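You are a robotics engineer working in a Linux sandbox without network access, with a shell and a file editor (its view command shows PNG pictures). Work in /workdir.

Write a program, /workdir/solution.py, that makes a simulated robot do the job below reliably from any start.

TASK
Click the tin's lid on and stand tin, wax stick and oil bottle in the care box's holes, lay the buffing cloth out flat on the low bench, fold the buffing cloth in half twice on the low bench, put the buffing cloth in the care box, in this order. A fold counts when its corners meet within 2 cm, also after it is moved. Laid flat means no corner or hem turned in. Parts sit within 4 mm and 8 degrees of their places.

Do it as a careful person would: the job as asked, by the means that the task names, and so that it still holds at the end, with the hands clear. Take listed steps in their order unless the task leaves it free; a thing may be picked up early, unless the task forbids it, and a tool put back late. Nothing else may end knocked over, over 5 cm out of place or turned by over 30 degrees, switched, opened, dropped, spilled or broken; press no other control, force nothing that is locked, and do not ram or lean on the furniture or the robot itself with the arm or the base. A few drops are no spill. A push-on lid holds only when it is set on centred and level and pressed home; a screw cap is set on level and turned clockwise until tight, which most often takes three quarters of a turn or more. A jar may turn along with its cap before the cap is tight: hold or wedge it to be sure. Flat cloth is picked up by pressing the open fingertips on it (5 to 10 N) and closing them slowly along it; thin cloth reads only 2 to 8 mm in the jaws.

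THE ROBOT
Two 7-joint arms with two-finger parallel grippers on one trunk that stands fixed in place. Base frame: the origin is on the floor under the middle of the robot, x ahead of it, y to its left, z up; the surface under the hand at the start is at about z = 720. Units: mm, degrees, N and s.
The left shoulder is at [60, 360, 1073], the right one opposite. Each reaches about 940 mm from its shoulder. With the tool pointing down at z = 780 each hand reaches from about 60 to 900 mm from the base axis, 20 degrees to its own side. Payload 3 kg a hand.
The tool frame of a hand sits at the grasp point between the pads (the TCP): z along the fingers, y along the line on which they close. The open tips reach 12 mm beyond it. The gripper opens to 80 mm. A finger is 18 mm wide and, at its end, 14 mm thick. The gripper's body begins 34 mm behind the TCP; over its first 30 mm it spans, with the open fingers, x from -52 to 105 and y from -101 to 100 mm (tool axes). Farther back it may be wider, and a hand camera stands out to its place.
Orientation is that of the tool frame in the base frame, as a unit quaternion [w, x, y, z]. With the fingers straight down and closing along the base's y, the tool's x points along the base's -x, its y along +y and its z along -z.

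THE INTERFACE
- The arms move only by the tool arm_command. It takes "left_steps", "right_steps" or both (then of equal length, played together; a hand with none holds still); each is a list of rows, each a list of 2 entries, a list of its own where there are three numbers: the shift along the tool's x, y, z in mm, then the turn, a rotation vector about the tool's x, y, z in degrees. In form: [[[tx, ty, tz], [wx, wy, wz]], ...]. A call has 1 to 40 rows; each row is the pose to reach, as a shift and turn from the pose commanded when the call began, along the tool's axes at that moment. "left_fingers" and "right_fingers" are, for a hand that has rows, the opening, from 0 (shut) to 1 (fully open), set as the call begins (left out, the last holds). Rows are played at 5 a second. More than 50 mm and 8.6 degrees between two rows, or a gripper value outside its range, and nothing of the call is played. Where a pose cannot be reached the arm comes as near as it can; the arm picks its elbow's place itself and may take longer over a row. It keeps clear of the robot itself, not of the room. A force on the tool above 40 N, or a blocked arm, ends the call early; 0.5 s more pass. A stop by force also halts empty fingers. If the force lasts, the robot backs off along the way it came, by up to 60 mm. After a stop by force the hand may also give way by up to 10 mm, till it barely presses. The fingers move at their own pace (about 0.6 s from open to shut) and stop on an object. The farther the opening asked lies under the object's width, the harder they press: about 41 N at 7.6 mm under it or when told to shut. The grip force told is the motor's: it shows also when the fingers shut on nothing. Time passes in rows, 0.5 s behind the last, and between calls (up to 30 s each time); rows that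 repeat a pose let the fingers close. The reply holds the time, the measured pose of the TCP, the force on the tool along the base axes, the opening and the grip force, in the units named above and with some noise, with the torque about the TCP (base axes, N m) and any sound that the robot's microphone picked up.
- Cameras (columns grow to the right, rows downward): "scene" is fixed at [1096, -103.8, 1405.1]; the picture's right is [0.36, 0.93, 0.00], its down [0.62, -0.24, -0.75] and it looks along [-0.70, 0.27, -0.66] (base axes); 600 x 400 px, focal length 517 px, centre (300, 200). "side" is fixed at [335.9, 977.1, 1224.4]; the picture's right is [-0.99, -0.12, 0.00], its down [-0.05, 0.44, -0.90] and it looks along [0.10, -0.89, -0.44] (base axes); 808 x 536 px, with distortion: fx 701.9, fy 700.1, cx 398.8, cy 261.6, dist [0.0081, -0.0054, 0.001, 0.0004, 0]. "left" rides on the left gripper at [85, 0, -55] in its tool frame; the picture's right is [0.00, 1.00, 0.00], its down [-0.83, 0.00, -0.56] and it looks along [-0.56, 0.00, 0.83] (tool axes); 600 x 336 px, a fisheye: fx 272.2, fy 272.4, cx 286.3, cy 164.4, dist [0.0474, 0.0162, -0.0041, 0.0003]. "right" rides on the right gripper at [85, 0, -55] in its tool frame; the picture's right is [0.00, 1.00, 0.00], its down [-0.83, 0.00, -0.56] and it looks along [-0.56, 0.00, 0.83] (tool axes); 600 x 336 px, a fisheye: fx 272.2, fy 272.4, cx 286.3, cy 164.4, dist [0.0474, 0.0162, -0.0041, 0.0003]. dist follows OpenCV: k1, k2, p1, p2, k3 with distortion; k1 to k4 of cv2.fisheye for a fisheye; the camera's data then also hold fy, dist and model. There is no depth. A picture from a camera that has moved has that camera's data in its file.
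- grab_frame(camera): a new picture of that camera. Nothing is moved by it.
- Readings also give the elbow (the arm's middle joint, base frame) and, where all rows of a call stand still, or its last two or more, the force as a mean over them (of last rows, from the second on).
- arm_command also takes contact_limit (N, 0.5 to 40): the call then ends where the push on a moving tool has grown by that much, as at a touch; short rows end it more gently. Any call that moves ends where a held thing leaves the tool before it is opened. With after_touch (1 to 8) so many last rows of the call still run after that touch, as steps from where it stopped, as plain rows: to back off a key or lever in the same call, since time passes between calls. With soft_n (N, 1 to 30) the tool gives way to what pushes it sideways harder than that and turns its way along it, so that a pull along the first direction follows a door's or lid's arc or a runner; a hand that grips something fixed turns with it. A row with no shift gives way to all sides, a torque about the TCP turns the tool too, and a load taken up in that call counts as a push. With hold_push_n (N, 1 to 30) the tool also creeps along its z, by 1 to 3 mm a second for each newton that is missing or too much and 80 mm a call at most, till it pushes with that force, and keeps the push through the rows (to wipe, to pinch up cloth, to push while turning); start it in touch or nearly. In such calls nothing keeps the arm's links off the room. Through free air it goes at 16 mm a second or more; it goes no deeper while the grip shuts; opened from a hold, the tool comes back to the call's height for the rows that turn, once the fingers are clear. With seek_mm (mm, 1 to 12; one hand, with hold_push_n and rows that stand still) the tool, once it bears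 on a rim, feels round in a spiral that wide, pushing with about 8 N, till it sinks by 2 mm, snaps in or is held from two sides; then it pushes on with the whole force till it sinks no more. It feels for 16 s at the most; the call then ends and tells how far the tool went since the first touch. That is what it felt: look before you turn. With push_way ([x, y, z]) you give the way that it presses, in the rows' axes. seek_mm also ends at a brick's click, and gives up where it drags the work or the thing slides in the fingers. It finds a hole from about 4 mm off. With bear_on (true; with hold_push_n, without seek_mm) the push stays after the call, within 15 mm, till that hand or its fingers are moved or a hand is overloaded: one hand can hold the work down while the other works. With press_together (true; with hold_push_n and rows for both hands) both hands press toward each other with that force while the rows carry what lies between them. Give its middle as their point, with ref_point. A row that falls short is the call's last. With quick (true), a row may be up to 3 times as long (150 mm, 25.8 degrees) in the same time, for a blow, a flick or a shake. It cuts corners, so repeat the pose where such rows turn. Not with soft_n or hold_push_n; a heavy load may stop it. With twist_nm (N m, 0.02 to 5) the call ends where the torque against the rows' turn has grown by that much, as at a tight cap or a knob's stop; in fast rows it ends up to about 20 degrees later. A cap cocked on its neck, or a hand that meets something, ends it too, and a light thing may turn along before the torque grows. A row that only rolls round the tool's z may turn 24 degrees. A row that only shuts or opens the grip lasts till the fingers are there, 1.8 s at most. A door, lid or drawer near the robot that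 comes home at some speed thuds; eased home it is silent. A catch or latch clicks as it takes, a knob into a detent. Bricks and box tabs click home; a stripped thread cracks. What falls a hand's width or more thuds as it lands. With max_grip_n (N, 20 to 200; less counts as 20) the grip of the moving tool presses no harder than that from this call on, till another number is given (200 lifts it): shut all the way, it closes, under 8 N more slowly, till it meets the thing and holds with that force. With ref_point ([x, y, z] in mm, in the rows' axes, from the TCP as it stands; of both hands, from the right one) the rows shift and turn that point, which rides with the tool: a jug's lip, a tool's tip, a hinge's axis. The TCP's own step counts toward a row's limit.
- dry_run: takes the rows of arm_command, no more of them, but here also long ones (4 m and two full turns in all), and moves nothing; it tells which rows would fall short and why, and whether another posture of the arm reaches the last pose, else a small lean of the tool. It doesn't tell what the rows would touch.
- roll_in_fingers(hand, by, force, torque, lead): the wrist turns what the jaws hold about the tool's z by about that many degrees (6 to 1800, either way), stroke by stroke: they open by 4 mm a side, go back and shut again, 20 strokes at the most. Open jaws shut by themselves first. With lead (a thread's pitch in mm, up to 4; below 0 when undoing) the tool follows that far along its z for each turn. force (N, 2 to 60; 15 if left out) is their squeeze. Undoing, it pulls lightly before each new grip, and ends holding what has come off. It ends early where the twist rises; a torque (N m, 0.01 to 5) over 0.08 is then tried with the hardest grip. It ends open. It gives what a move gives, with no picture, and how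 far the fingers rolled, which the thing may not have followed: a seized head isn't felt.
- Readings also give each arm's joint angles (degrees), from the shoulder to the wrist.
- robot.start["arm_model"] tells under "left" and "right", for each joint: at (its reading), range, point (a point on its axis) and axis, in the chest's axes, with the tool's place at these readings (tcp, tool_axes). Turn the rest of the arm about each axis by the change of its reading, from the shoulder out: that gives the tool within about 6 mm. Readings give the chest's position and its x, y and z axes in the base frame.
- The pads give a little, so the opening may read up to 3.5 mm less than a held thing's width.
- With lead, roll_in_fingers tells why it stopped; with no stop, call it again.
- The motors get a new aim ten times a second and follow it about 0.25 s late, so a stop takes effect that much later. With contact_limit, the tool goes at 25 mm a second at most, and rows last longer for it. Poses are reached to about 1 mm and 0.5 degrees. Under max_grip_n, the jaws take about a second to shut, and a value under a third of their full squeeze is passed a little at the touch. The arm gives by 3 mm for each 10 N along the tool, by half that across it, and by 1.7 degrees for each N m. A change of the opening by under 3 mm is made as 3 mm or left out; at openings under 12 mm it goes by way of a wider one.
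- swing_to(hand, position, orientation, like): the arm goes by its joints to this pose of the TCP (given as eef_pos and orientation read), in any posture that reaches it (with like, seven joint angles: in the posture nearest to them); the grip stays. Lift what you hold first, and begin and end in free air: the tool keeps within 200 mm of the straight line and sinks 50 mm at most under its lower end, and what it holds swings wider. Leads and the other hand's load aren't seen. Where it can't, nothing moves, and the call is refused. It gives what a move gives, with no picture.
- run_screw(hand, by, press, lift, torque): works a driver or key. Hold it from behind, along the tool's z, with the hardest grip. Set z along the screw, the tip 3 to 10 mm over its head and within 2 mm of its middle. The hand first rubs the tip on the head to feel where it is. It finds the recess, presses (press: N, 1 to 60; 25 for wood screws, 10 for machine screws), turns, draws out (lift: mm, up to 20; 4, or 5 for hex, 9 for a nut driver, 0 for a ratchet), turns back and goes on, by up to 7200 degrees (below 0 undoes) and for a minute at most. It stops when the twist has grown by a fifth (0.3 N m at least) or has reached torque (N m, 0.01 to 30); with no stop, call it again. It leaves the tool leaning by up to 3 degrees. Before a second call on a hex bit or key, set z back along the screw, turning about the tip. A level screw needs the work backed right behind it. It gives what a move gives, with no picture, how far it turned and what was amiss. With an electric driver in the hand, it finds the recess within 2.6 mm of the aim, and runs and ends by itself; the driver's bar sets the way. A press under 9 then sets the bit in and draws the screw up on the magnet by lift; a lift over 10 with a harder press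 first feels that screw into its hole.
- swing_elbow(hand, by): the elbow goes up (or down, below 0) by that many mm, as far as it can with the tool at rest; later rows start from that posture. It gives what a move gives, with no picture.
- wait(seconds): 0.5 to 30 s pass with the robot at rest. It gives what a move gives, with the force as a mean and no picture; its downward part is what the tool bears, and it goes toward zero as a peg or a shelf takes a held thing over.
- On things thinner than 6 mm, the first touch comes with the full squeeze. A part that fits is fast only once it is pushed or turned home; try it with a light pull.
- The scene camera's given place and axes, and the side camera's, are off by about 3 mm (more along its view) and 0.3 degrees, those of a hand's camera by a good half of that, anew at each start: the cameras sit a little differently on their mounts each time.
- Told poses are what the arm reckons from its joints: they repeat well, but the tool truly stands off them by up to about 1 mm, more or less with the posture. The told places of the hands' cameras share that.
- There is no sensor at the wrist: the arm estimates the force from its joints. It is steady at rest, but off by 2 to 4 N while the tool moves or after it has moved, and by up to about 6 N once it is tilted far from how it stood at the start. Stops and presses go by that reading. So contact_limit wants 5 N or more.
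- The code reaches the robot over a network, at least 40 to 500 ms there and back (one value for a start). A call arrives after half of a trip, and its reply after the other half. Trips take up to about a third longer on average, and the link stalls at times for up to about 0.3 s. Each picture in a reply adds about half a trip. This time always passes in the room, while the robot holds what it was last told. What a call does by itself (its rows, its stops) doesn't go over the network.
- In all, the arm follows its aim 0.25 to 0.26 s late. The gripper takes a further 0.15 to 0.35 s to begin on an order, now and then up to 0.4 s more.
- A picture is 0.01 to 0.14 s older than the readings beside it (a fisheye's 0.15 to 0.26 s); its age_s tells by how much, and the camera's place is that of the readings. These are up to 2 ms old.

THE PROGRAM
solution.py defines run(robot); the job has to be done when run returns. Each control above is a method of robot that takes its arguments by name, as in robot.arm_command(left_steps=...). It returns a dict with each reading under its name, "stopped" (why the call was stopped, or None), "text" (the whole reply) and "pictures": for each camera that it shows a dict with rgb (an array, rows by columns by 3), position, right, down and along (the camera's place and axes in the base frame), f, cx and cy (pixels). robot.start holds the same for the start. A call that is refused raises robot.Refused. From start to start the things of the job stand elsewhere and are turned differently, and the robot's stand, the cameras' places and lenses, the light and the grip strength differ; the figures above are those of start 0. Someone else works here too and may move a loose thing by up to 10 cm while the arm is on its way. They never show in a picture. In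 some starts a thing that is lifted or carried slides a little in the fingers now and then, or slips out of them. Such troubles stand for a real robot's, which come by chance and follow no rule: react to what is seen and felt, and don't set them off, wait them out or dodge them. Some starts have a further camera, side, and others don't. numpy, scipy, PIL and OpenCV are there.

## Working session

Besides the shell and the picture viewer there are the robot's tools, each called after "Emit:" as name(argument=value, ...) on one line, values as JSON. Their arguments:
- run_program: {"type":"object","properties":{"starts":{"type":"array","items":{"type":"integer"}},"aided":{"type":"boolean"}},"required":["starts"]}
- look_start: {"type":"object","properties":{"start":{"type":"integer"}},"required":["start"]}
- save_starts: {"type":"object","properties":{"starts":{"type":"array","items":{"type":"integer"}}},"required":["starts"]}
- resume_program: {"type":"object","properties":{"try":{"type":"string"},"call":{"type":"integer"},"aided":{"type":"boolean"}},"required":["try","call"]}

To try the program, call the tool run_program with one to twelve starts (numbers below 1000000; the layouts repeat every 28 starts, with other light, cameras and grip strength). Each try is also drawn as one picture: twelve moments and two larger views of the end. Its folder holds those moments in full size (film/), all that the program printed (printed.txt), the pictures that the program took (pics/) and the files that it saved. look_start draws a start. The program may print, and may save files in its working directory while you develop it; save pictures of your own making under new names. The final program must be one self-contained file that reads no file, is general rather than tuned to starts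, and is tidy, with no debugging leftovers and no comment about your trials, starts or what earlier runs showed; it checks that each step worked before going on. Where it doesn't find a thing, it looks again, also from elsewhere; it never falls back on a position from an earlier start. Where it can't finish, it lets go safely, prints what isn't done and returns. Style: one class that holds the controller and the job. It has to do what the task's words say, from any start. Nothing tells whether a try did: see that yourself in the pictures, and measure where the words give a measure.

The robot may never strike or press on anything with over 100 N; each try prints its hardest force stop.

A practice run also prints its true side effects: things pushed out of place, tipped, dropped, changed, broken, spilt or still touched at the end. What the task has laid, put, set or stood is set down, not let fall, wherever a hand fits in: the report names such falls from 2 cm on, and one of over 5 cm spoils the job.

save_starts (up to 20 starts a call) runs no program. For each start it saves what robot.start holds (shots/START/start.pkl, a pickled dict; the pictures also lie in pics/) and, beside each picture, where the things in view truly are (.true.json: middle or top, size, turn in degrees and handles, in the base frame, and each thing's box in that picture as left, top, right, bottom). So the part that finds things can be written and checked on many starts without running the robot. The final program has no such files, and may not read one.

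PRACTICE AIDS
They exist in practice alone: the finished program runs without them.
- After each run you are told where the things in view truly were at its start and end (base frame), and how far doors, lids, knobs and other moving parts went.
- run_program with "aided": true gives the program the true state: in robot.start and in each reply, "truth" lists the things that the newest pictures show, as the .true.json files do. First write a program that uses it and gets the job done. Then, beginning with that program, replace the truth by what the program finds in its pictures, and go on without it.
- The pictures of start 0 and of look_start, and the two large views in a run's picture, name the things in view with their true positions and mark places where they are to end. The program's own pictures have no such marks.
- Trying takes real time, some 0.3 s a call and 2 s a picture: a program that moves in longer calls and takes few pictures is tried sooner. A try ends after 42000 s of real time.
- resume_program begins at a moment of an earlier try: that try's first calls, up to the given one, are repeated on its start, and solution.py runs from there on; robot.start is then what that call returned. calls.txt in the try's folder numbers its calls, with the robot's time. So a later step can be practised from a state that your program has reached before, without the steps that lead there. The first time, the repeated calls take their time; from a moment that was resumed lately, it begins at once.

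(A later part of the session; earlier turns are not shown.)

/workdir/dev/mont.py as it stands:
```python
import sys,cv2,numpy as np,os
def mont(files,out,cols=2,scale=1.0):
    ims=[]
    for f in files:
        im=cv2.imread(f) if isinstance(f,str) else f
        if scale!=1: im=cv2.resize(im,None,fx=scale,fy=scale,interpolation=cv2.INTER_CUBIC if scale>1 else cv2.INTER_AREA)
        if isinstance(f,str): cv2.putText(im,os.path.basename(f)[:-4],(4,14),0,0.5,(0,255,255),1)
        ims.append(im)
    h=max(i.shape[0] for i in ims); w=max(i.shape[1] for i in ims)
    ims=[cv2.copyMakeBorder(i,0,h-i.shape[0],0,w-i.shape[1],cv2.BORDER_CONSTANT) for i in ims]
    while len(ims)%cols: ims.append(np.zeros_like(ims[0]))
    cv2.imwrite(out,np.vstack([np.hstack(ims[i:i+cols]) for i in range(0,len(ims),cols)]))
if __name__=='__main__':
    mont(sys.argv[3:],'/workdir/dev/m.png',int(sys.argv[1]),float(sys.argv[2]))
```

```bash
cd /workdir; cat src/i_job.py src/z_dev.py dev/c4.py dev/e1.py dev/known.py dev/state.py dev/story.sh dev/show.py dev/fake3.py dev/build.sh
```

```text
    # ---------------------------------------------------------------- the job

    def take_stock(self):
        """Looks where the box stands, and if that is news, where the things are."""
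        if self.find_box():
            names = ['tin'] if self.lid_on else ['lid', 'open tin']
            self.survey([name for name in names + ['stick', 'bottle'] if not (self.load and self.load.name == name)
                         and not (name in self.things and self.in_hole(name, self.things[name]))])

    def recover(self):
        """After a step with the small things has failed: sets down what is still held, and frees the hands."""
        self.stay(SHOULDER, 3)
        if self.load and self.opening(self.load.hand) < 8:
            self.load = None
        for hand in SHOULDER:
            holds = self.load and self.load.hand == hand
            self.move({hand: raised(self.aim[hand], max(900 - self.aim[hand][0][2], 0))},
                      fingers=None if holds else {hand: 80})
        if self.load and (self.load.hand == 'right' or self.load.name == 'lid'):
            self.put_aside()
        self.take_stock()
        if self.load:
            self.put_aside()

    def persist(self, step, *arguments, tries=4):
        for _ in range(tries - 1):
            try:
                return step(*arguments)
            except RuntimeError as error:
                log('ERROR', error)  #D
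                self.recover()
        return step(*arguments)


import pickle, time, traceback
DEV = SimpleNamespace(n=0, truth=None, t=time.time())
TRUE = {'open tin': 'polish tin', 'tin': 'polish tin', 'lid': 'polish lid', 'stick': 'wax stick', 'bottle': 'oil bottle', 'cloth': 'buffing cloth', 'box': 'care box'}
def log(*a):
    with open('log.txt', 'a') as f: print(*a, file=f)
def true(name):
    for t in DEV.truth or []:
        if t['name'] == TRUE[name] and 'centre' in t: return t
def dev_call(job, paths, first, options):
    DEV.n += 1; r = job.reading; DEV.truth = r.get('truth')
    known = ('eef_pos', 'orientation', 'force', 'torque', 'opening', 'angles', 'elbow', 'chest', 'clock', 'text', 'pictures', 'truth', 'stopped', 'joints allow', 'stops so far')
    extra = {k: v for k, v in r.items() if not any(w in k for w in known)}
    for h, p in paths.items():
        pm, rm = job.pose(h); g = p[first:first + 40][-1]
        log(f'  #{DEV.n} {h[0]} t={r["clock"]} rt={time.time()-DEV.t:.0f} n={len(p)} {",".join(k[:6] for k in options)} at {pm.round()} err {(pm-g[0]).round(1)} {angle_between(rm, g[1]):.1f} F {np.round(r[h+"_contact_force"])} op {r[h+"_opening"]} J {np.round(r[h+"_joint angles"]).astype(int).tolist()} {r["stopped"] or ""} {extra or ""}')
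def dev_dry(job, hand, poses, reply):
    DEV.n += 1
    bad = [v for k, v in reply.items() if 'fall short' in k]
    if bad: log(f'  #{DEV.n} dry {hand} {poses[-1][0].round()} side {twist(hand, *poses[-1])[1]:.0f} FAIL', str(bad)[:140])
def dev_picture(job, hand, picture, reply):
    DEV.n += 1; DEV.truth = reply.get('truth')
    import inspect
    note = [f.function for f in inspect.stack()[2:5] if f.function not in ('look', '<listcomp>')][0]
    log(f'  #{DEV.n} picture {hand} {note}', ' '.join(f"{k[0]}{np.array(true(k)['centre']).astype(int).tolist()}/{true(k)['tilt']}" for k in ('tin', 'lid', 'stick', 'bottle') if true(k)) if not getattr(DEV, 'cloth', 0) else '')
    if getattr(DEV, 'cloth', 0) and true('cloth'): t = true('cloth'); log('     cloth', np.array(t['own_corners']).astype(int).tolist(), 'top', t['top_z'], 'open', t['lies_open'])
    pickle.dump({'pic': picture, 'truth': DEV.truth, 'white': job.white[hand], 'load': job.load and dict(vars(job.load)), 'last': {k: v for k, v in job.reading.items() if k not in ('pictures', 'text', 'arm_model')}}, open(f'p{DEV.n:03d}_{note}.pkl', 'wb'))
def dev_thing(job, name, pose, note):
    t = true(name)
    if pose is None: return log('   ', note, name, 'None')
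    log('   ', note, name, pose.middle.round(1), 'tilt %.0f az %.0f match %.2f' % (tilt(pose), azimuth(pose.axes[:, 2 if tilt(pose) > 1 else 0]), pose.match), t and f"err {(pose.middle - t['centre']).round(1)} true tilt {t['tilt']}")
def dev_cloth():
    t = true('cloth')
    if not t: return ''
    K = np.array(t['own_corners'], float)
    return 'TRUE open %.2f top %.0f sides %s diag %s z %s' % (t['lies_open'], t['top_z'], sides(K).round().astype(int).tolist(), np.linalg.norm(K[:2] - K[2:], axis=1).round().astype(int).tolist(), (K[:, 2] - 720).astype(int).tolist())

def closeups(job, middle, name):
    outline = cloth_outline([job.overlook(at(middle, BENCH), 300)], middle, 240, 1)
    corners, stray = quad(outline)
    log('  ==', name, sides(corners).round(), 'stray %.0f' % stray, 'area %.3f' % (area(outline) / CLOTH ** 2), dev_cloth())
    return corners

def run(robot):
    import os, re
    m = re.search(r'start(\d+)', os.getcwd()); v = int(m.group(1)) if m else int(os.environ.get('V', 0))
    k = STARTS.index(v) if v in STARTS else v
    DEV.shake = k % 2; DEV.w2 = (40, 56)[k // 2 % 2]; DEV.inset = (0, -5, 8)[k % 3]
    DEV.w3, DEV.margin = ((40, 8), (44, -4), (30, 8))[k // 4 % 3]
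    log('variant', {k: x for k, x in vars(DEV).items() if k not in ('truth', 't', 'n')})
    def enough():
        if job.reading['clock'] > LIMIT: raise TimeoutError('time')
    DEV.enough = enough
    job = CareBoxJob(robot)
    try:
        job.take_stock()
        if not os.environ.get('NORIGID'):
            job.persist(job.close_tin)
            for name in HOLES: job.persist(job.stow, name)
    except Exception as e:
        log('FATAL', traceback.format_exc()[-500:])
        job.load = None; job.recover()
    DEV.cloth = 1; handle = None
    for attempt in range(2):
      try:
        corners = job.flatten(handle)
        log('  == flat')
        job.fold_once(corners)
        corners = closeups(job, quad(job.see_cloth())[0].mean(0), 'halved')
        job.fold_again(corners)
        corners = closeups(job, quad(job.see_cloth())[0].mean(0), 'quartered')
        job.put_in_box(corners)
        job.overlook(job.in_box(20, -40, FLOOR), 250, 180); log('  == boxed', dev_cloth())
        return
      except TimeoutError:
        return log('FATAL time')
      except Exception as e:
        log('FATAL', traceback.format_exc()[-400:])
        handle = job.drop_cloth()
        if job.reading['clock'] > LIMIT: return
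STARTS = [140, 142, 143, 145, 146, 148, 149, 151, 152, 157, 160, 162]
LIMIT = 520

def rel(job, note, camera='scene'):
    reply = job.robot.grab_frame(camera=camera); DEV.n += 1; DEV.truth = reply.get('truth')
    t = true('cloth')
    if not t: return log('  >>', note, 'unseen')
    K = np.array(t['own_corners'])
    log('  >>', note, 'mean', K.mean(0).round(), 'rel c2', (K - K[2]).astype(int).tolist(), 'spread %.0f' % max(np.linalg.norm(a - b) for a in K for b in K), 'top', t['top_z'])

def legs_for(job, end, way, hang, span, along=90, tips=(0, 0), travel=None):
    legs = []
    for t in np.linspace(1, 0, 7):
        point = end + t * (hang + 15) * UP - t * t * (travel or hang + 45) * heading(way)
        poses = job.line(point, span, along)
        legs.append({h: (poses[h][0], turn(heading(way + 90), min(tip, np.interp(t * (hang + 15), (0, 100), (12, 90)))) @ poses[h][1]) for h, tip in zip(('left', 'right'), tips)})
    return legs

def lay_test(job, name, legs, back=True):
    try:
        job.move({h: raised(p, 15) for h, p in legs[0].items()}, legs[0], step=35, rest=2); rel(job, name + ' hang')
        job.move(*legs[1:3], step=25); rel(job, name + ' mid')
        job.move(*legs[3:], step=25); rel(job, name + ' laid')
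        if back: job.move(*legs[-2::-1], step=40)
    except RuntimeError as e:
        log('ERROR', name, e)

def run(robot):
    job, s = resumed(robot)
    job.box = SimpleNamespace(middle=np.array([504., -139, 0]), axes=turn(UP, 1))
    DEV.inset = 0
    corners = quad(job.see_cloth())[0]
    span, along = job.take_sides(corners, 2, 38); rel(job, 'pinched')
    y = job.free_edge() + 40
    job.move(*[job.line(at(job.aim['right'][0], z), span, along) for z in (830, 935)], step=35)
    lay_test(job, 'out0', legs_for(job, np.array([610, y, 745.]), 0, 160, span))
    lay_test(job, 'out70', legs_for(job, np.array([610, y, 745.]), 0, 160, span, tips=(70, 0)))
    job.move(job.line(np.array([560, y, 935.]), span), step=35)
    lay_test(job, 'in25', legs_for(job, np.array([520, y, 745.]), 180, 160, span, tips=(25, 0)))
    lay_test(job, 'in0', legs_for(job, np.array([490, y, 745.]), 180, 160, span), back=False)
    job.stay(SHOULDER, 2, 30); rel(job, 'opened', 'left')
    job.move(job.lifted(SHOULDER, 70), step=20); rel(job, 'lifted', 'left')
    job.withdraw_right()
    corners = quad(cloth_outline([job.overlook(np.array([560, y + 70, 720.]), 380)], np.array([560, y + 70, 720.]), 240, 1))[0]
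    log('quartered', corners.round().tolist())
    span = job.take_sides(corners[:2], 4, 28, -4)[0]; rel(job, 'spine pinched')
    job.move(*[job.line(at(job.aim['right'][0] + (x, 0, 0), z), span) for x, z in ((50, 830), (120, 935))], step=35)
    lay_test(job, 'spine in0', legs_for(job, np.array([490, y, 745.]), 180, 150, span, travel=150), back=False)
    job.move({h: (p + 20 * heading(180), a) for h, (p, a) in job.aim.items()}, step=7, fingers=dict.fromkeys(SHOULDER, 20))
    job.let_go(list(SHOULDER), 20); rel(job, 'released', 'left'); job.picture('left')

KNOWN = {84: {'box': [501.4, -79.9, 0.0], 'yaw': 0.4, 'cam': [-1.8, -2.1], 'white': {'left': [0.10599999874830246, -0.125], 'right': [0.08380000293254852, -0.12800000607967377]}}, 85: {'box': [497.5, -79.5, 0.0], 'yaw': -0.5, 'cam': [-0.3, 0.5], 'white': {'left': [0.13740000128746033, -0.22259999811649323], 'right': [0.14830000698566437, -0.21160000562667847]}}, 86: {'box': [499.4, 20.5, 0.0], 'yaw': -0.1, 'cam': [-0.6, 1.9], 'white': {'left': [0.1046999990940094, -0.16940000653266907], 'right': [0.11869999766349792, -0.16680000722408295]}}, 87: {'box': [499.8, -28.4, 0.0], 'yaw': -0.0, 'cam': [1.8, 0.4], 'white': {'left': [0.08590000122785568, -0.13019999861717224], 'right': [0.1590999960899353, -0.15780000388622284]}}, 88: {'box': [450.0, -80.8, 0.0], 'yaw': -0.0, 'cam': [2.8, 0.6], 'white': {'left': [0.10029999911785126, -0.14589999616146088], 'right': [0.1128000020980835, -0.15770000219345093]}}, 89: {'box': [449.2, -179.8, 0.0], 'yaw': -0.1, 'cam': [11.5, -4.9], 'white': {'left': [0.12919999659061432, -0.22509999573230743], 'right': [0.1850000023841858, -0.2531000077724457]}}, 90: {'box': [500.8, -129.4, 0.0], 'yaw': -0.2, 'cam': [-0.4, 0.4], 'white': {'left': [0.07850000262260437, -0.15809999406337738], 'right':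 [0.08219999819993973, -0.16670000553131104]}}, 91: {'box': [499.7, -129.0, 0.0], 'yaw': -0.1, 'cam': [0.4, 1.2], 'white': {'left': [0.10750000178813934, -0.16910000145435333], 'right': [0.10729999840259552, -0.27379998564720154]}}, 92: {'box': [449.6, -29.4, 0.0], 'yaw': -0.2, 'cam': [0.6, -0.2], 'white': {'left': [0.07180000096559525, -0.12770000100135803], 'right': [0.06300000101327896, -0.13590000569820404]}}, 93: {'box': [450.0, 19.0, 0.0], 'yaw': -0.0, 'cam': [0.1, -0.2], 'white': {'left': [0.12150000035762787, -0.18160000443458557], 'right': [0.11990000307559967, -0.17399999499320984]}}, 94: {'box': [450.8, -179.2, 0.0], 'yaw': 0.1, 'cam': [-0.1, 0.2], 'white': {'left': [0.09839999675750732, -0.1581999957561493], 'right': [0.09799999743700027, -0.15520000457763672]}}, 95: {'box': [451.1, -128.0, 0.0], 'yaw': 0.0, 'cam': [-2.7, 2.9], 'white': {'left': [0.12759999930858612, -0.22849999368190765], 'right': [0.15060000121593475, -0.23899999260902405]}}, 112: {'box': [499.8, -78.3, 0.0], 'yaw': -0.1, 'cam': [1.4, 2.8], 'white': {'left': [0.08449999988079071, -0.1128000020980835], 'right': [0.11729999631643295, -0.14550000429153442]}}, 113: {'box': [500.4, -79.9, 0.0], 'yaw': -0.1, 'cam': [2.3, -1.1], 'white': {'left': [0.10869999974966049, -0.16769999265670776], 'right': [0.10440000146627426, -0.1720000058412552]}}, 117: {'box': [450.5, -180.8, 0.0], 'yaw': 0.1, 'cam': [1.4, -1.8], 'white': {'left': [0.11289999634027481, -0.20919999480247498], 'right': [0.16249999403953552, -0.21369999647140503]}}, 118: {'box': [501.8, -129.4, 0.0], 'yaw': 0.1, 'cam': [0.6, 1.8], 'white': {'left': [0.1800999939441681, -0.22169999778270721], 'right': [0.13500000536441803, -0.18649999797344208]}}, 120: {'box': [449.5, -30.1, 0.0], 'yaw': -0.0, 'cam': [1.3, 0.8], 'white': {'left': [0.17900000512599945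, -0.19850000739097595], 'right': [0.1200999990105629, -0.16599999368190765]}}, 121: {'box': [449.8, 19.8, 0.0], 'yaw': -0.2, 'cam': [0.9, -0.2], 'white': {'left': [0.125900000333786, -0.14000000059604645], 'right': [0.06759999692440033, -0.10740000009536743]}}, 122: {'box': [451.1, -180.0, 0.0], 'yaw': -0.0, 'cam': [0.4, 0.1], 'white': {'left': [0.0908999964594841, -0.1565999984741211], 'right': [0.10700000077486038, -0.12559999525547028]}}, 123: {'box': [449.7, -129.9, 0.0], 'yaw': -0.3, 'cam': [-0.6, 1.9], 'white': {'left': [0.15489999949932098, -0.17249999940395355], 'right': [0.13760000467300415, -0.17669999599456787]}}, 125: {'box': [450.7, -130.1, 0.0], 'yaw': -0.1, 'cam': [1.4, -0.4], 'white': {'left': [0.09730000048875809, -0.1193000003695488], 'right': [0.08560000360012054, -0.13600000739097595]}}, 126: {'box': [448.9, -80.5, 0.0], 'yaw': -0.1, 'cam': [0.4, -1.1], 'white': {'left': [0.09220000356435776, -0.1136000007390976], 'right': [0.10189999639987946, -0.1298999935388565]}}, 129: {'box': [500.7, -180.1, 0.0], 'yaw': -0.2, 'cam': [0.8, 0.3], 'white': {'left': [0.13570000231266022, -0.1655000001192093], 'right': [0.13289999961853027, -0.13490000367164612]}}, 133: {'box': [498.4, -128.5, 0.0], 'yaw': -0.1, 'cam': [0.7, 1.7], 'white': {'left': [0.10180000215768814, -0.21209999918937683], 'right': [0.14740000665187836, -0.23340000212192535]}}, 140: {'box': [498.5, -79.8, 0.0], 'yaw': -0.1, 'cam': [1.0, -0.6], 'white': {'left': [0.05139999836683273, -0.10040000081062317], 'right': [0.13089999556541443, -0.1574999988079071]}}, 142: {'box': [499.9, 20.8, 0.0], 'yaw': 0.1, 'cam': [0.4, 2.4], 'white': {'left': [0.1031000018119812, -0.1624000072479248], 'right': [0.10010000318288803, -0.15039999783039093]}}, 143: {'box': [500.0, -30.7, 0.0], 'yaw': -0.1, 'cam': [-1.3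, 1.5], 'white': {'left': [0.06310000270605087, -0.12030000239610672], 'right': [0.09989999979734421, -0.14880000054836273]}}, 145: {'box': [450.3, -181.0, 0.0], 'yaw': -0.1, 'cam': [-2.5, -0.1], 'white': {'left': [0.09560000151395798, -0.12280000001192093], 'right': [0.09730000048875809, -0.1387999951839447]}}, 146: {'box': [499.3, -130.2, 0.0], 'yaw': -0.1, 'cam': [-1.1, -0.9], 'white': {'left': [0.13439999520778656, -0.18170000612735748], 'right': [0.13779999315738678, -0.16339999437332153]}}, 148: {'box': [450.3, -29.8, 0.0], 'yaw': -0.3, 'cam': [-0.5, 2.3], 'white': {'left': [0.1023000031709671, -0.16259999573230743], 'right': [0.14499999582767487, -0.18529999256134033]}}, 149: {'box': [449.0, 21.3, 0.0], 'yaw': -0.0, 'cam': [0.6, 3.4], 'white': {'left': [0.15139999985694885, -0.23970000445842743], 'right': [0.14180000126361847, -0.22169999778270721]}}, 151: {'box': [449.9, -129.1, 0.0], 'yaw': 0.1, 'cam': [0.8, 0.7], 'white': {'left': [0.10660000145435333, -0.14589999616146088], 'right': [0.06970000267028809, -0.11079999804496765]}}, 152: {'box': [449.8, -181.5, 0.0], 'yaw': -0.4, 'cam': [1.0, 1.2], 'white': {'left': [0.07590000331401825, -0.11879999935626984], 'right': [0.10119999945163727, -0.15790000557899475]}}, 157: {'box': [500.6, -179.1, 0.0], 'yaw': 0.0, 'cam': [1.4, -0.4], 'white': {'left': [0.13930000364780426, -0.16519999504089355], 'right': [0.12520000338554382, -0.148499995470047]}}, 160: {'box': [501.3, -30.4, 0.0], 'yaw': -0.0, 'cam': [-1.1, 2.0], 'white': {'left': [0.06040000170469284, -0.13210000097751617], 'right': [0.11500000208616257, -0.17720000445842743]}}, 162: {'box': [447.4, -179.9, 0.0], 'yaw': -0.1, 'cam': [0.8, 0.7], 'white': {'left': [0.10540000349283218, -0.12929999828338623], 'right': [0.10869999974966049, -0.13410000503063202]}}}
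def resumed(robot):
    import os, re
    s = int(re.search(r'start(\d+)', os.getcwd()).group(1)); k = KNOWN[s]
    job = CareBoxJob.__new__(CareBoxJob)
    job.robot, job.reading = robot, robot.start
    if 'left_eef_pos' not in robot.start: job.reading = robot.wait(seconds=0.5)
    job.aim = {h: job.pose(h) for h in SHOULDER}
    job.white = {h: np.array(k['white'].get(h, k['white']['left']), np.float32) for h in SHOULDER}
    job.camera_error = {'left': np.array(k['cam']), 'right': np.zeros(2)}
    job.box = SimpleNamespace(middle=np.array(k['box']), axes=turn(UP, k['yaw'])); job.bench = at(job.box.middle, BENCH)
    job.things = {n: SimpleNamespace(middle=job.seat(n), axes=job.box.axes) for n in HOLES}
    job.load, job.sounds, job.lid_on = None, '', True
    DEV.cloth = 1
    return job, s
"""Writes dev/known.py: what the program knew in earlier tries, for resumed experiments."""
import re,sys,glob,pickle,numpy as np
K={}
for d in sorted(glob.glob('/workdir/runs/*_start*')):
    if int(d.split('/')[-1][:3])<11: continue
    try: L=open(d+'/log.txt').read()
    except OSError: continue
    b=re.findall(r'^box \[(.*?)\] (\S+) camera \[(.*?)\]',L,re.M)
    if not b: continue
    white={}
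    for f in sorted(glob.glob(d+'/p*.pkl')):
        x=pickle.load(open(f,'rb')); h='left' if np.linalg.norm(np.array(x['pic']['position'])-x['last']['left_eef_pos'])<115 else 'right'
        white[h]=np.round(x['white'],4).tolist()
        if len(white)==2: break
    K[int(d.split('start')[1])]=dict(box=[float(v) for v in b[-1][0].split()],yaw=float(b[-1][1]),cam=np.sum([[float(v) for v in e[2].split()] for e in b],0).round(2).tolist(),white=white)
open('/workdir/dev/known.py','w').write('\nKNOWN = '+repr(K)+'''
def resumed(robot):
    import os, re
    s = int(re.search(r'start(\\d+)', os.getcwd()).group(1)); k = KNOWN[s]
    job = CareBoxJob.__new__(CareBoxJob)
    job.robot, job.reading = robot, robot.start
    if 'left_eef_pos' not in robot.start: job.reading = robot.wait(seconds=0.5)
    job.aim = {h: job.pose(h) for h in SHOULDER}
    job.white = {h: np.array(k['white'].get(h, k['white']['left']), np.float32) for h in SHOULDER}
    job.camera_error = {'left': np.array(k['cam']), 'right': np.zeros(2)}
    job.box = SimpleNamespace(middle=np.array(k['box']), axes=turn(UP, k['yaw'])); job.bench = at(job.box.middle, BENCH)
    job.things = {n: SimpleNamespace(middle=job.seat(n), axes=job.box.axes) for n in HOLES}
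    job.load, job.sounds, job.lid_on = None, '', True
    DEV.cloth = 1
    return job, s
''')
print(list(K))
#!/bin/bash
for d in "$@"; do echo "== $d $(head -1 $d/log.txt | cut -c9-)"; grep -E "sheet|ERROR|apex|FATAL|  == " $d/log.txt | sed -e 's/TRUE open/T/' -e 's/  sheet area/ s/' -e 's/ top [0-9]*//' -e 's/ diag.*\] z/ z/' | cut -c1-140; done
import sys,pickle,glob,os; sys.path.insert(0,'/workdir/dev')
import numpy as np,cv2
from base1 import ortho,project
from mont import mont
def th(d,name):
    for t in d['truth'] or []:
        if t['name']==name and 'centre' in t: return t
def top(f,res=1.6,z=722,half=290):
    d=pickle.load(open(f,'rb')); t=th(d,'buffing cloth'); c=np.array(t['centre'])
    x0,y0=c[0]-half,c[1]-half
    o=ortho(d['pic'],x0,x0+2*half,y0,y0+2*half,z,res)[:,:,::-1].copy()
    for k in t['own_corners']: cv2.circle(o,(int((k[1]-y0)/res),int((k[0]-x0)/res)),3,(0,0,255),-1)
    cv2.putText(o,f.split('/')[-2][4:]+' '+os.path.basename(f)[1:-4]+' %.2f'%t['lies_open'],(3,14),0,0.5,(0,255,255),1)
    return o
def raw(f):
    d=pickle.load(open(f,'rb')); t=th(d,'buffing cloth'); o=d['pic']['rgb'][:,:,::-1].copy()
    if t:
      for k in project(d['pic'],np.array(t['own_corners'])): cv2.circle(o,tuple(int(v) for v in np.clip(k,-999,999)),2,(0,0,255),-1)
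    cv2.putText(o,f.split('/')[-2][4:]+' '+os.path.basename(f)[1:-4],(3,14),0,0.5,(0,255,255),1)
    return o
if __name__=='__main__':
    mode,cols,sc=sys.argv[1],int(sys.argv[2]),float(sys.argv[3])
    mont([top(f,sc) if mode=='top' else raw(f) for f in sys.argv[4:]],'/workdir/dev/m.png',cols,1 if mode=='top' else sc)
import sys,os; sys.path[:0]=['/workdir','/workdir/dev']
import numpy as np, cv2, inspect
import fake2; from fake2 import S, NS
def poly(P):
    P=np.array([S.at(p,722) for p in P]); return np.vstack([np.linspace(a,b,int(np.linalg.norm(b-a)/2),endpoint=False) for a,b in zip(P,np.roll(P,-1,0))])
def install(f):
    bx,by=f.box.middle[:2]; f.cl=poly([(bx-70,by+400),(bx-90,by+520),(bx+50,by+560),(bx+90,by+380)])
    S.cloth_outline=lambda p,m,*a,**k:f.cl
    J=S.CareBoxJob
    if not hasattr(J,'o'): J.o={k:getattr(J,k) for k in ('let_go','picture','smooth')}
    def let_go(job,hands,*a_,**k):
        who=inspect.stack()[1].function; who=inspect.stack()[2].function if who=='lay_doubled' else who
        l,r=job.aim['left'][0][:2],job.aim['right'][0][:2]; X=np.array([1.,0]); Y=np.array([0,1.])
        if who=='take_next_corner': u=S.unit(l-r); f.cl=poly([r,l,r+240*u+240*np.array([u[1],-u[0]])])
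        if who=='lay_outward': x=max(r[0]-165,bx-75); f.cl=poly([(x,r[1]-10),(x,r[1]+335),(x+240,r[1]+335),(x+240,r[1]-10)])
        if who=="lay_inward": a=r-(10,14); f.cl=poly([a,a+350*Y,a+320*X+350*Y,a+320*X])
        if who=='fold_once': a=r-(14,10); f.cl=poly([a,a+175*Y,a+175*Y+350*X,a+350*X])
        if who=='fold_again': a=r-(10,14); f.cl=poly([a,a+175*Y,a+175*X+175*Y,a+175*X])
        if os.environ.get('VERB'): print('  ',who,(r-(bx,by)).round(),(l-(bx,by)).round())
        return J.o['let_go'](job,hands,*a_,**k)
    J.let_go=let_go
    def smooth(job,c):
        J.o['smooth'](job,c); a=job.aim['right'][0][:2]-(14,13); X=np.array([1.,0]); Y=np.array([0,1.]); f.cl=poly([a,a+350*Y,a+350*X+350*Y,a+350*X])
        if os.environ.get('VERB'): print('   smooth',(a-(bx,by)).round())
    J.smooth=smooth
    def picture(job,hand):
        p,a=job.pose(hand); return {'position':p+a@S.CAMERA_AT}
    J.picture=picture; J.peek=lambda *a:None
    S.lowest_sight=lambda p:S.unit(f.c['left'][0]+(30,-20,-410)-p['position'])
if __name__=='__main__':
    os.chdir(os.environ.get('T','/workdir/dev/tmp'))
    for n in map(int,sys.argv[1:]):
        open('log.txt','w').close(); f=fake2.Fake(n); install(f); S.run(f); os.rename('log.txt',f'log{n}.txt')
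        print(n,f.box.middle,'t %.0f'%f.t,{k:(o.middle-f.box.middle).round().astype(int).tolist() for k,o in f.obj.items()},'dry fails',open(f'log{n}.txt').read().count('FAIL'))
        os.system(f'grep -B1 -A0 ERROR log{n}.txt | cut -c1-200|head -8; grep -A12 FATAL log{n}.txt|head -14')
#!/bin/bash
# usage: build.sh main.py   (dev build)
cd /workdir; cat src/[a-y]_*.py src/z_dev.py "$@" > solution.py; python -m py_compile solution.py
```

```bash
cd /workdir; for s in 143 146 151 145; do echo == $s; grep -E "  == |peek|     cloth" runs/015_start$s/log.txt | tail -22 | awk '/== flat/{f=1} {print}' | cut -c1-170 | tail -13; done
```

```text
== 143
     cloth [[346, 434, 722], [344, 432, 721], [694, 436, 721], [698, 439, 727]] top 730.0 open 0.51
     cloth [[369, 430, 722], [366, 428, 721], [667, 447, 721], [669, 449, 726]] top 754.0 open 0.43
     cloth [[369, 430, 722], [366, 428, 721], [667, 447, 721], [669, 449, 726]] top 754.0 open 0.43
    peek 308 hanging [[660, 408, 734], [661, 411, 732], [684, 431, 748], [690, 438, 754]]
     cloth [[620, 423, 721], [633, 420, 723], [617, 441, 721], [616, 442, 728]] top 740.0 open 0.27
     cloth [[620, 423, 721], [633, 420, 723], [617, 441, 721], [616, 442, 728]] top 740.0 open 0.27
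     cloth [[620, 423, 721], [633, 420, 723], [617, 441, 721], [616, 442, 728]] top 740.0 open 0.27
  == quartered [177. 170. 175. 183.] stray 18 area 0.271 TRUE open 0.27 top 740 sides [13, 26, 7, 21] diag [18, 28] z [1, 3, 1, 8]
     cloth [[620, 423, 721], [633, 420, 723], [617, 441, 721], [616, 442, 728]] top 740.0 open 0.27
     cloth [[620, 423, 721], [633, 420, 723], [617, 441, 721], [616, 442, 728]] top 740.0 open 0.27
     cloth [[610, 433, 721], [623, 431, 723], [603, 448, 721], [575, 446, 729]] top 758.0 open 0.24
     cloth [[610, 433, 721], [623, 431, 723], [603, 448, 721], [575, 446, 729]] top 758.0 open 0.24
    peek 333 hanging [[570, 11, 744], [580, 33, 751], [607, 12, 767], [610, 11, 776]]
== 146
     cloth [[616, 347, 721], [634, 339, 721], [640, 341, 722], [638, 343, 728]] top 745.0 open 0.26
     cloth [[616, 347, 721], [634, 339, 721], [640, 341, 722], [638, 343, 728]] top 745.0 open 0.26
  == quartered [182. 183. 176. 185.] stray 3 area 0.274 TRUE open 0.26 top 745 sides [20, 6, 7, 23] diag [25, 9] z [1, 1, 2, 8]
     cloth [[616, 347, 721], [634, 339, 721], [640, 341, 722], [638, 343, 728]] top 745.0 open 0.26
     cloth [[616, 347, 721], [634, 339, 721], [640, 341, 722], [638, 343, 728]] top 745.0 open 0.26
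     cloth [[610, 349, 721], [629, 340, 721], [635, 340, 722], [622, 345, 728]] top 764.0 open 0.23
     cloth [[610, 349, 721], [629, 340, 721], [635, 340, 722], [622, 345, 728]] top 764.0 open 0.23
    peek 243 hanging [[584, -81, 754], [591, -90, 744], [600, -93, 745], [611, -84, 760]]
     cloth [[567, -76, 744], [592, -89, 744], [594, -92, 745], [590, -86, 752]] top 767.0 open 0.27
     cloth [[567, -76, 744], [592, -89, 744], [594, -92, 745], [590, -86, 752]] top 767.0 open 0.27
     cloth [[567, -76, 744], [592, -89, 744], [594, -92, 745], [590, -86, 752]] top 767.0 open 0.27
     cloth [[567, -76, 744], [592, -89, 744], [594, -92, 745], [590, -86, 752]] top 767.0 open 0.27
     cloth [[567, -76, 744], [592, -89, 744], [594, -92, 745], [590, -86, 752]] top 767.0 open 0.27
== 151
     cloth [[381, 352, 722], [367, 342, 721], [679, 343, 721], [679, 347, 725]] top 755.0 open 0.45
    peek 228 hanging [[695, 348, 750], [700, 329, 729], [710, 331, 733], [711, 333, 734]]
     cloth [[610, 347, 721], [644, 322, 721], [644, 330, 722], [645, 331, 727]] top 740.0 open 0.27
     cloth [[610, 347, 721], [644, 322, 721], [644, 330, 722], [645, 331, 727]] top 740.0 open 0.27
     cloth [[610, 347, 721], [644, 322, 721], [644, 330, 722], [645, 331, 727]] top 740.0 open 0.27
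  == quartered [181. 193. 178. 187.] stray 13 area 0.291 TRUE open 0.27 top 740 sides [42, 8, 5, 39] diag [38, 11] z [1, 1, 2, 7]
     cloth [[610, 347, 721], [644, 322, 721], [644, 330, 722], [645, 331, 727]] top 740.0 open 0.27
     cloth [[610, 347, 721], [644, 322, 721], [644, 330, 722], [645, 331, 727]] top 740.0 open 0.27
     cloth [[585, 358, 721], [621, 338, 721], [620, 343, 722], [621, 343, 727]] top 765.0 open 0.24
     cloth [[585, 358, 721], [621, 338, 721], [620, 343, 722], [621, 343, 727]] top 765.0 open 0.24
    peek 251 hanging [[538, -61, 787], [536, -73, 757], [556, -81, 758], [558, -81, 758]]
     cloth [[479, -65, 744], [535, -86, 744], [547, -90, 745], [554, -94, 748]] top 773.0 open 0.26
     cloth [[479, -65, 744], [535, -86, 744], [547, -90, 745], [554, -94, 748]] top 773.0 open 0.26
== 145
     cloth [[334, 271, 721], [355, 283, 721], [700, 291, 723], [691, 284, 721]] top 735.0 open 0.5
     cloth [[359, 275, 721], [380, 286, 721], [677, 283, 722], [672, 278, 721]] top 762.0 open 0.44
     cloth [[359, 275, 721], [380, 286, 721], [677, 283, 722], [672, 278, 721]] top 762.0 open 0.44
    peek 244 hanging [[688, 255, 724], [689, 270, 755], [695, 248, 742], [703, 227, 728]]
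     cloth [[637, 256, 721], [595, 271, 731], [629, 249, 723], [640, 227, 726]] top 749.0 open 0.26
     cloth [[637, 256, 721], [595, 271, 731], [629, 249, 723], [640, 227, 726]] top 749.0 open 0.26
     cloth [[637, 256, 721], [595, 271, 731], [629, 249, 723], [640, 227, 726]] top 749.0 open 0.26
  == quartered [168. 188. 186. 152.] stray 15 area 0.273 TRUE open 0.26 top 749 sides [46, 41, 25, 30] diag [11, 63] z [1, 11, 3, 6]
     cloth [[637, 256, 721], [595, 271, 731], [629, 249, 723], [640, 227, 726]] top 749.0 open 0.26
     cloth [[637, 256, 721], [595, 271, 731], [629, 249, 723], [640, 227, 726]] top 749.0 open 0.26
     cloth [[629, 262, 721], [589, 275, 730], [612, 253, 725], [627, 236, 725]] top 761.0 open 0.24
     cloth [[629, 262, 721], [589, 275, 730], [612, 253, 725], [627, 236, 725]] top 761.0 open 0.24
    peek 266 hanging [[509, -117, 755], [527, -135, 750], [556, -173, 778], [573, -189, 778]]
```

```bash
cd /workdir; for s in 143 146 151 145; do echo == $s; awk '/== flat/{f=1} f' runs/015_start$s/log.txt | grep -E "hold_p|     cloth|peek|  == " | sed -e 's/ rt=[0-9]*//' -e 's/ err.*op/ op/' -e 's/ J .*//' | uniq | cut -c1-120 | head -24; done; ls runs/015_start146/*.pkl | tail -22
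```

```text
== 143
  == flat
     cloth [[299, 265, 721], [652, 259, 721], [662, 607, 721], [309, 620, 725]] top 728.0 open 0.99
  #281 r t=518.2 n=6 hold_p at [476. 279. 734.] op 40.0
  #281 l t=518.2 n=6 hold_p at [483. 596. 734.] op 40.0
  #282 r t=524.2 n=2 hold_p at [476. 280. 735.] op 2.3
  #282 l t=524.2 n=2 hold_p at [484. 596. 734.] op 3.0
    peek 285 hanging [[345, 514, 745], [347, 512, 742], [696, 489, 736], [699, 494, 736]]
     cloth [[346, 434, 722], [344, 432, 721], [694, 436, 721], [698, 439, 727]] top 730.0 open 0.51
  == halved [152. 351. 164. 359.] stray 19 area 0.479 TRUE open 0.51 top 730 sides [3, 350, 8, 352] diag [348, 354] z [2
     cloth [[346, 434, 722], [344, 432, 721], [694, 436, 721], [698, 439, 727]] top 730.0 open 0.51
  #302 r t=565.5 n=6 hold_p at [524. 297. 737.] op 56.3
  #302 l t=565.5 n=6 hold_p at [524. 410. 735.] op 56.0
  #303 r t=571.5 n=2 hold_p at [524. 298. 737.] op 4.5
  #303 l t=571.5 n=2 hold_p at [525. 410. 735.] op 8.1
     cloth [[369, 430, 722], [366, 428, 721], [667, 447, 721], [669, 449, 726]] top 754.0 open 0.43
    peek 308 hanging [[660, 408, 734], [661, 411, 732], [684, 431, 748], [690, 438, 754]]
     cloth [[620, 423, 721], [633, 420, 723], [617, 441, 721], [616, 442, 728]] top 740.0 open 0.27
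  == quartered [177. 170. 175. 183.] stray 18 area 0.271 TRUE open 0.27 top 740 sides [13, 26, 7, 21] diag [18, 28] z [1
     cloth [[620, 423, 721], [633, 420, 723], [617, 441, 721], [616, 442, 728]] top 740.0 open 0.27
  #327 r t=614.5 n=6 hold_p at [492. 282. 739.] op 40.2
  #327 l t=614.5 n=6 hold_p at [480. 396. 737.] op 39.8
  #328 r t=620.5 n=2 hold_p at [491. 284. 739.] op 4.2
  #328 l t=620.5 n=2 hold_p at [480. 395. 738.] op 8.2
     cloth [[610, 433, 721], [623, 431, 723], [603, 448, 721], [575, 446, 729]] top 758.0 open 0.24
== 146
  == flat
     cloth [[392, 164, 721], [748, 165, 722], [748, 516, 723], [395, 520, 723]] top 726.0 open 1.0
  #190 r t=373.0 n=6 hold_p at [571. 178. 734.] op 39.8
  #190 l t=373.0 n=6 hold_p at [573. 501. 734.] op 40.0
  #191 r t=379.1 n=2 hold_p at [571. 179. 734.] op 2.6
  #191 l t=379.1 n=2 hold_p at [574. 502. 734.] op 2.9
    peek 194 hanging [[347, 396, 734], [348, 394, 734], [702, 385, 738], [703, 401, 738]]
     cloth [[345, 341, 723], [347, 337, 721], [700, 336, 721], [701, 345, 728]] top 734.0 open 0.5
  == halved [166. 358. 170. 361.] stray 14 area 0.501 TRUE open 0.50 top 734 sides [5, 353, 11, 356] diag [355, 354] z [
     cloth [[345, 341, 723], [347, 337, 721], [700, 336, 721], [701, 345, 728]] top 734.0 open 0.5
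  #211 r t=420.6 n=6 hold_p at [526. 186. 736.] op 39.8
  #211 l t=420.6 n=6 hold_p at [526. 317. 734.] op 40.0
  #212 r t=426.7 n=2 hold_p at [526. 187. 736.] op 3.9
  #212 l t=426.7 n=2 hold_p at [527. 317. 734.] op 3.6
     cloth [[363, 345, 723], [365, 341, 721], [686, 338, 721], [685, 344, 728]] top 753.0 open 0.45
    peek 217 hanging [[669, 340, 743], [678, 336, 739], [683, 332, 738], [718, 340, 748]]
     cloth [[616, 347, 721], [634, 339, 721], [640, 341, 722], [638, 343, 728]] top 745.0 open 0.26
  == quartered [182. 183. 176. 185.] stray 3 area 0.274 TRUE open 0.26 top 745 sides [20, 6, 7, 23] diag [25, 9] z [1, 1
     cloth [[616, 347, 721], [634, 339, 721], [640, 341, 722], [638, 343, 728]] top 745.0 open 0.26
  #237 r t=468.5 n=6 hold_p at [488. 180. 737.] op 43.7
  #237 l t=468.5 n=6 hold_p at [479. 315. 736.] op 43.2
  #238 r t=470.8 n=2 hold_p at [488. 181. 737.] op 4.4
  #238 l t=470.8 n=2 hold_p at [479. 314. 736.] op 3.6
     cloth [[610, 349, 721], [629, 340, 721], [635, 340, 722], [622, 345, 728]] top 764.0 open 0.23
== 151
  == flat
     cloth [[391, 161, 721], [746, 162, 721], [744, 517, 721], [391, 517, 723]] top 728.0 open 1.0
  #200 r t=353.6 n=6 hold_p at [569. 177. 734.] op 39.8
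  #200 l t=353.6 n=6 hold_p at [565. 503. 734.] op 39.8
  #201 r t=359.5 n=2 hold_p at [570. 177. 734.] op 2.8
  #201 l t=359.5 n=2 hold_p at [566. 504. 734.] op 3.0
    peek 204 hanging [[345, 397, 734], [343, 391, 734], [699, 373, 737], [700, 378, 737]]
     cloth [[345, 345, 722], [343, 340, 721], [699, 338, 721], [700, 343, 725]] top 733.0 open 0.51
  == halved [166. 358. 168. 364.] stray 15 area 0.505 TRUE open 0.51 top 733 sides [5, 356, 6, 355] diag [354, 357] z [2
     cloth [[345, 345, 722], [343, 340, 721], [699, 338, 721], [700, 343, 725]] top 733.0 open 0.51
  #222 r t=397.6 n=6 hold_p at [522. 187. 736.] op 55.9
  #222 l t=397.6 n=6 hold_p at [523. 321. 735.] op 55.9
  #223 r t=400.9 n=2 hold_p at [522. 188. 736.] op 3.9
  #223 l t=400.9 n=2 hold_p at [523. 321. 735.] op 4.8
     cloth [[381, 352, 722], [367, 342, 721], [679, 343, 721], [679, 347, 725]] top 755.0 open 0.45
    peek 228 hanging [[695, 348, 750], [700, 329, 729], [710, 331, 733], [711, 333, 734]]
     cloth [[610, 347, 721], [644, 322, 721], [644, 330, 722], [645, 331, 727]] top 740.0 open 0.27
  == quartered [181. 193. 178. 187.] stray 13 area 0.291 TRUE open 0.27 top 740 sides [42, 8, 5, 39] diag [38, 11] z [1,
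     cloth [[610, 347, 721], [644, 322, 721], [644, 330, 722], [645, 331, 727]] top 740.0 open 0.27
  #245 r t=433.9 n=6 hold_p at [481. 185. 736.] op 43.7
  #245 l t=433.9 n=6 hold_p at [476. 319. 736.] op 43.7
  #246 r t=439.9 n=2 hold_p at [481. 186. 737.] op 6.2
  #246 l t=439.9 n=2 hold_p at [476. 319. 737.] op 8.5
     cloth [[585, 358, 721], [621, 338, 721], [620, 343, 722], [621, 343, 727]] top 765.0 open 0.24
== 145
  == flat
     cloth [[762, 97, 721], [418, 117, 721], [409, 457, 721], [763, 451, 721]] top 730.0 open 1.0
  #215 r t=423.5 n=6 hold_p at [589. 121. 734.] op 39.9
  #215 l t=423.5 n=6 hold_p at [587. 438. 734.] op 39.9
  #216 r t=429.5 n=2 hold_p at [589. 121. 734.] op 3.3
  #216 l t=429.5 n=2 hold_p at [587. 437. 734.] op 2.6
    peek 219 hanging [[337, 338, 740], [357, 338, 741], [701, 339, 736], [692, 338, 737]]
     cloth [[334, 271, 721], [355, 283, 721], [700, 291, 723], [691, 284, 721]] top 735.0 open 0.5
  == halved [150. 363. 165. 361.] stray 15 area 0.490 TRUE open 0.50 top 735 sides [24, 345, 12, 357] diag [367, 336] z 
     cloth [[334, 271, 721], [355, 283, 721], [700, 291, 723], [691, 284, 721]] top 735.0 open 0.5
  #238 r t=471.4 n=6 hold_p at [524. 136. 736.] op 56.1
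  #238 l t=471.4 n=6 hold_p at [520. 257. 734.] op 56.1
  #239 r t=474.4 n=2 hold_p at [525. 139. 737.] op 2.6
  #239 l t=474.4 n=2 hold_p at [520. 256. 734.] op 8.2
     cloth [[359, 275, 721], [380, 286, 721], [677, 283, 722], [672, 278, 721]] top 762.0 open 0.44
    peek 244 hanging [[688, 255, 724], [689, 270, 755], [695, 248, 742], [703, 227, 728]]
     cloth [[637, 256, 721], [595, 271, 731], [629, 249, 723], [640, 227, 726]] top 749.0 open 0.26
  == quartered [168. 188. 186. 152.] stray 15 area 0.273 TRUE open 0.26 top 749 sides [46, 41, 25, 30] diag [11, 63] z [
     cloth [[637, 256, 721], [595, 271, 731], [629, 249, 723], [640, 227, 726]] top 749.0 open 0.26
  #260 r t=507.6 n=6 hold_p at [484. 131. 738.] op 39.9
  #260 l t=507.6 n=6 hold_p at [481. 254. 736.] op 39.9
  #261 r t=510.6 n=2 hold_p at [486. 132. 739.] op 3.0
  #261 l t=510.6 n=2 hold_p at [482. 253. 738.] op 7.6
     cloth [[629, 262, 721], [589, 275, 730], [612, 253, 725], [627, 236, 725]] top 761.0 open 0.24
runs/015_start146/p184_overlook.pkl
runs/015_start146/p187_look_at_hems.pkl
runs/015_start146/p188_look_at_hems.pkl
runs/015_start146/p202_overlook.pkl
runs/015_start146/p204_overlook.pkl
runs/015_start146/p206_overlook.pkl
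runs/015_start146/p208_look_at_hems.pkl
runs/015_start146/p209_look_at_hems.pkl
runs/015_start146/p214_take_hems.pkl
runs/015_start146/p215_take_hems.pkl
runs/015_start146/p225_overlook.pkl
runs/015_start146/p228_overlook.pkl
runs/015_start146/p231_overlook.pkl
runs/015_start146/p234_look_at_hems.pkl
runs/015_start146/p235_look_at_hems.pkl
runs/015_start146/p240_take_hems.pkl
runs/015_start146/p241_take_hems.pkl
runs/015_start146/p258_overlook.pkl
runs/015_start146/p260_overlook.pkl
runs/015_start146/p263_overlook.pkl
runs/015_start146/p265_overlook.pkl
runs/015_start146/p267_overlook.pkl
```

```bash
cd /workdir; python dev/show.py raw 2 1.3 runs/015_start146/p214*.pkl runs/015_start146/p215*.pkl runs/015_start146/p234*.pkl runs/015_start146/p235*.pkl runs/015_start146/p240*.pkl runs/015_start146/p241*.pkl
```

```text
(no output)
```

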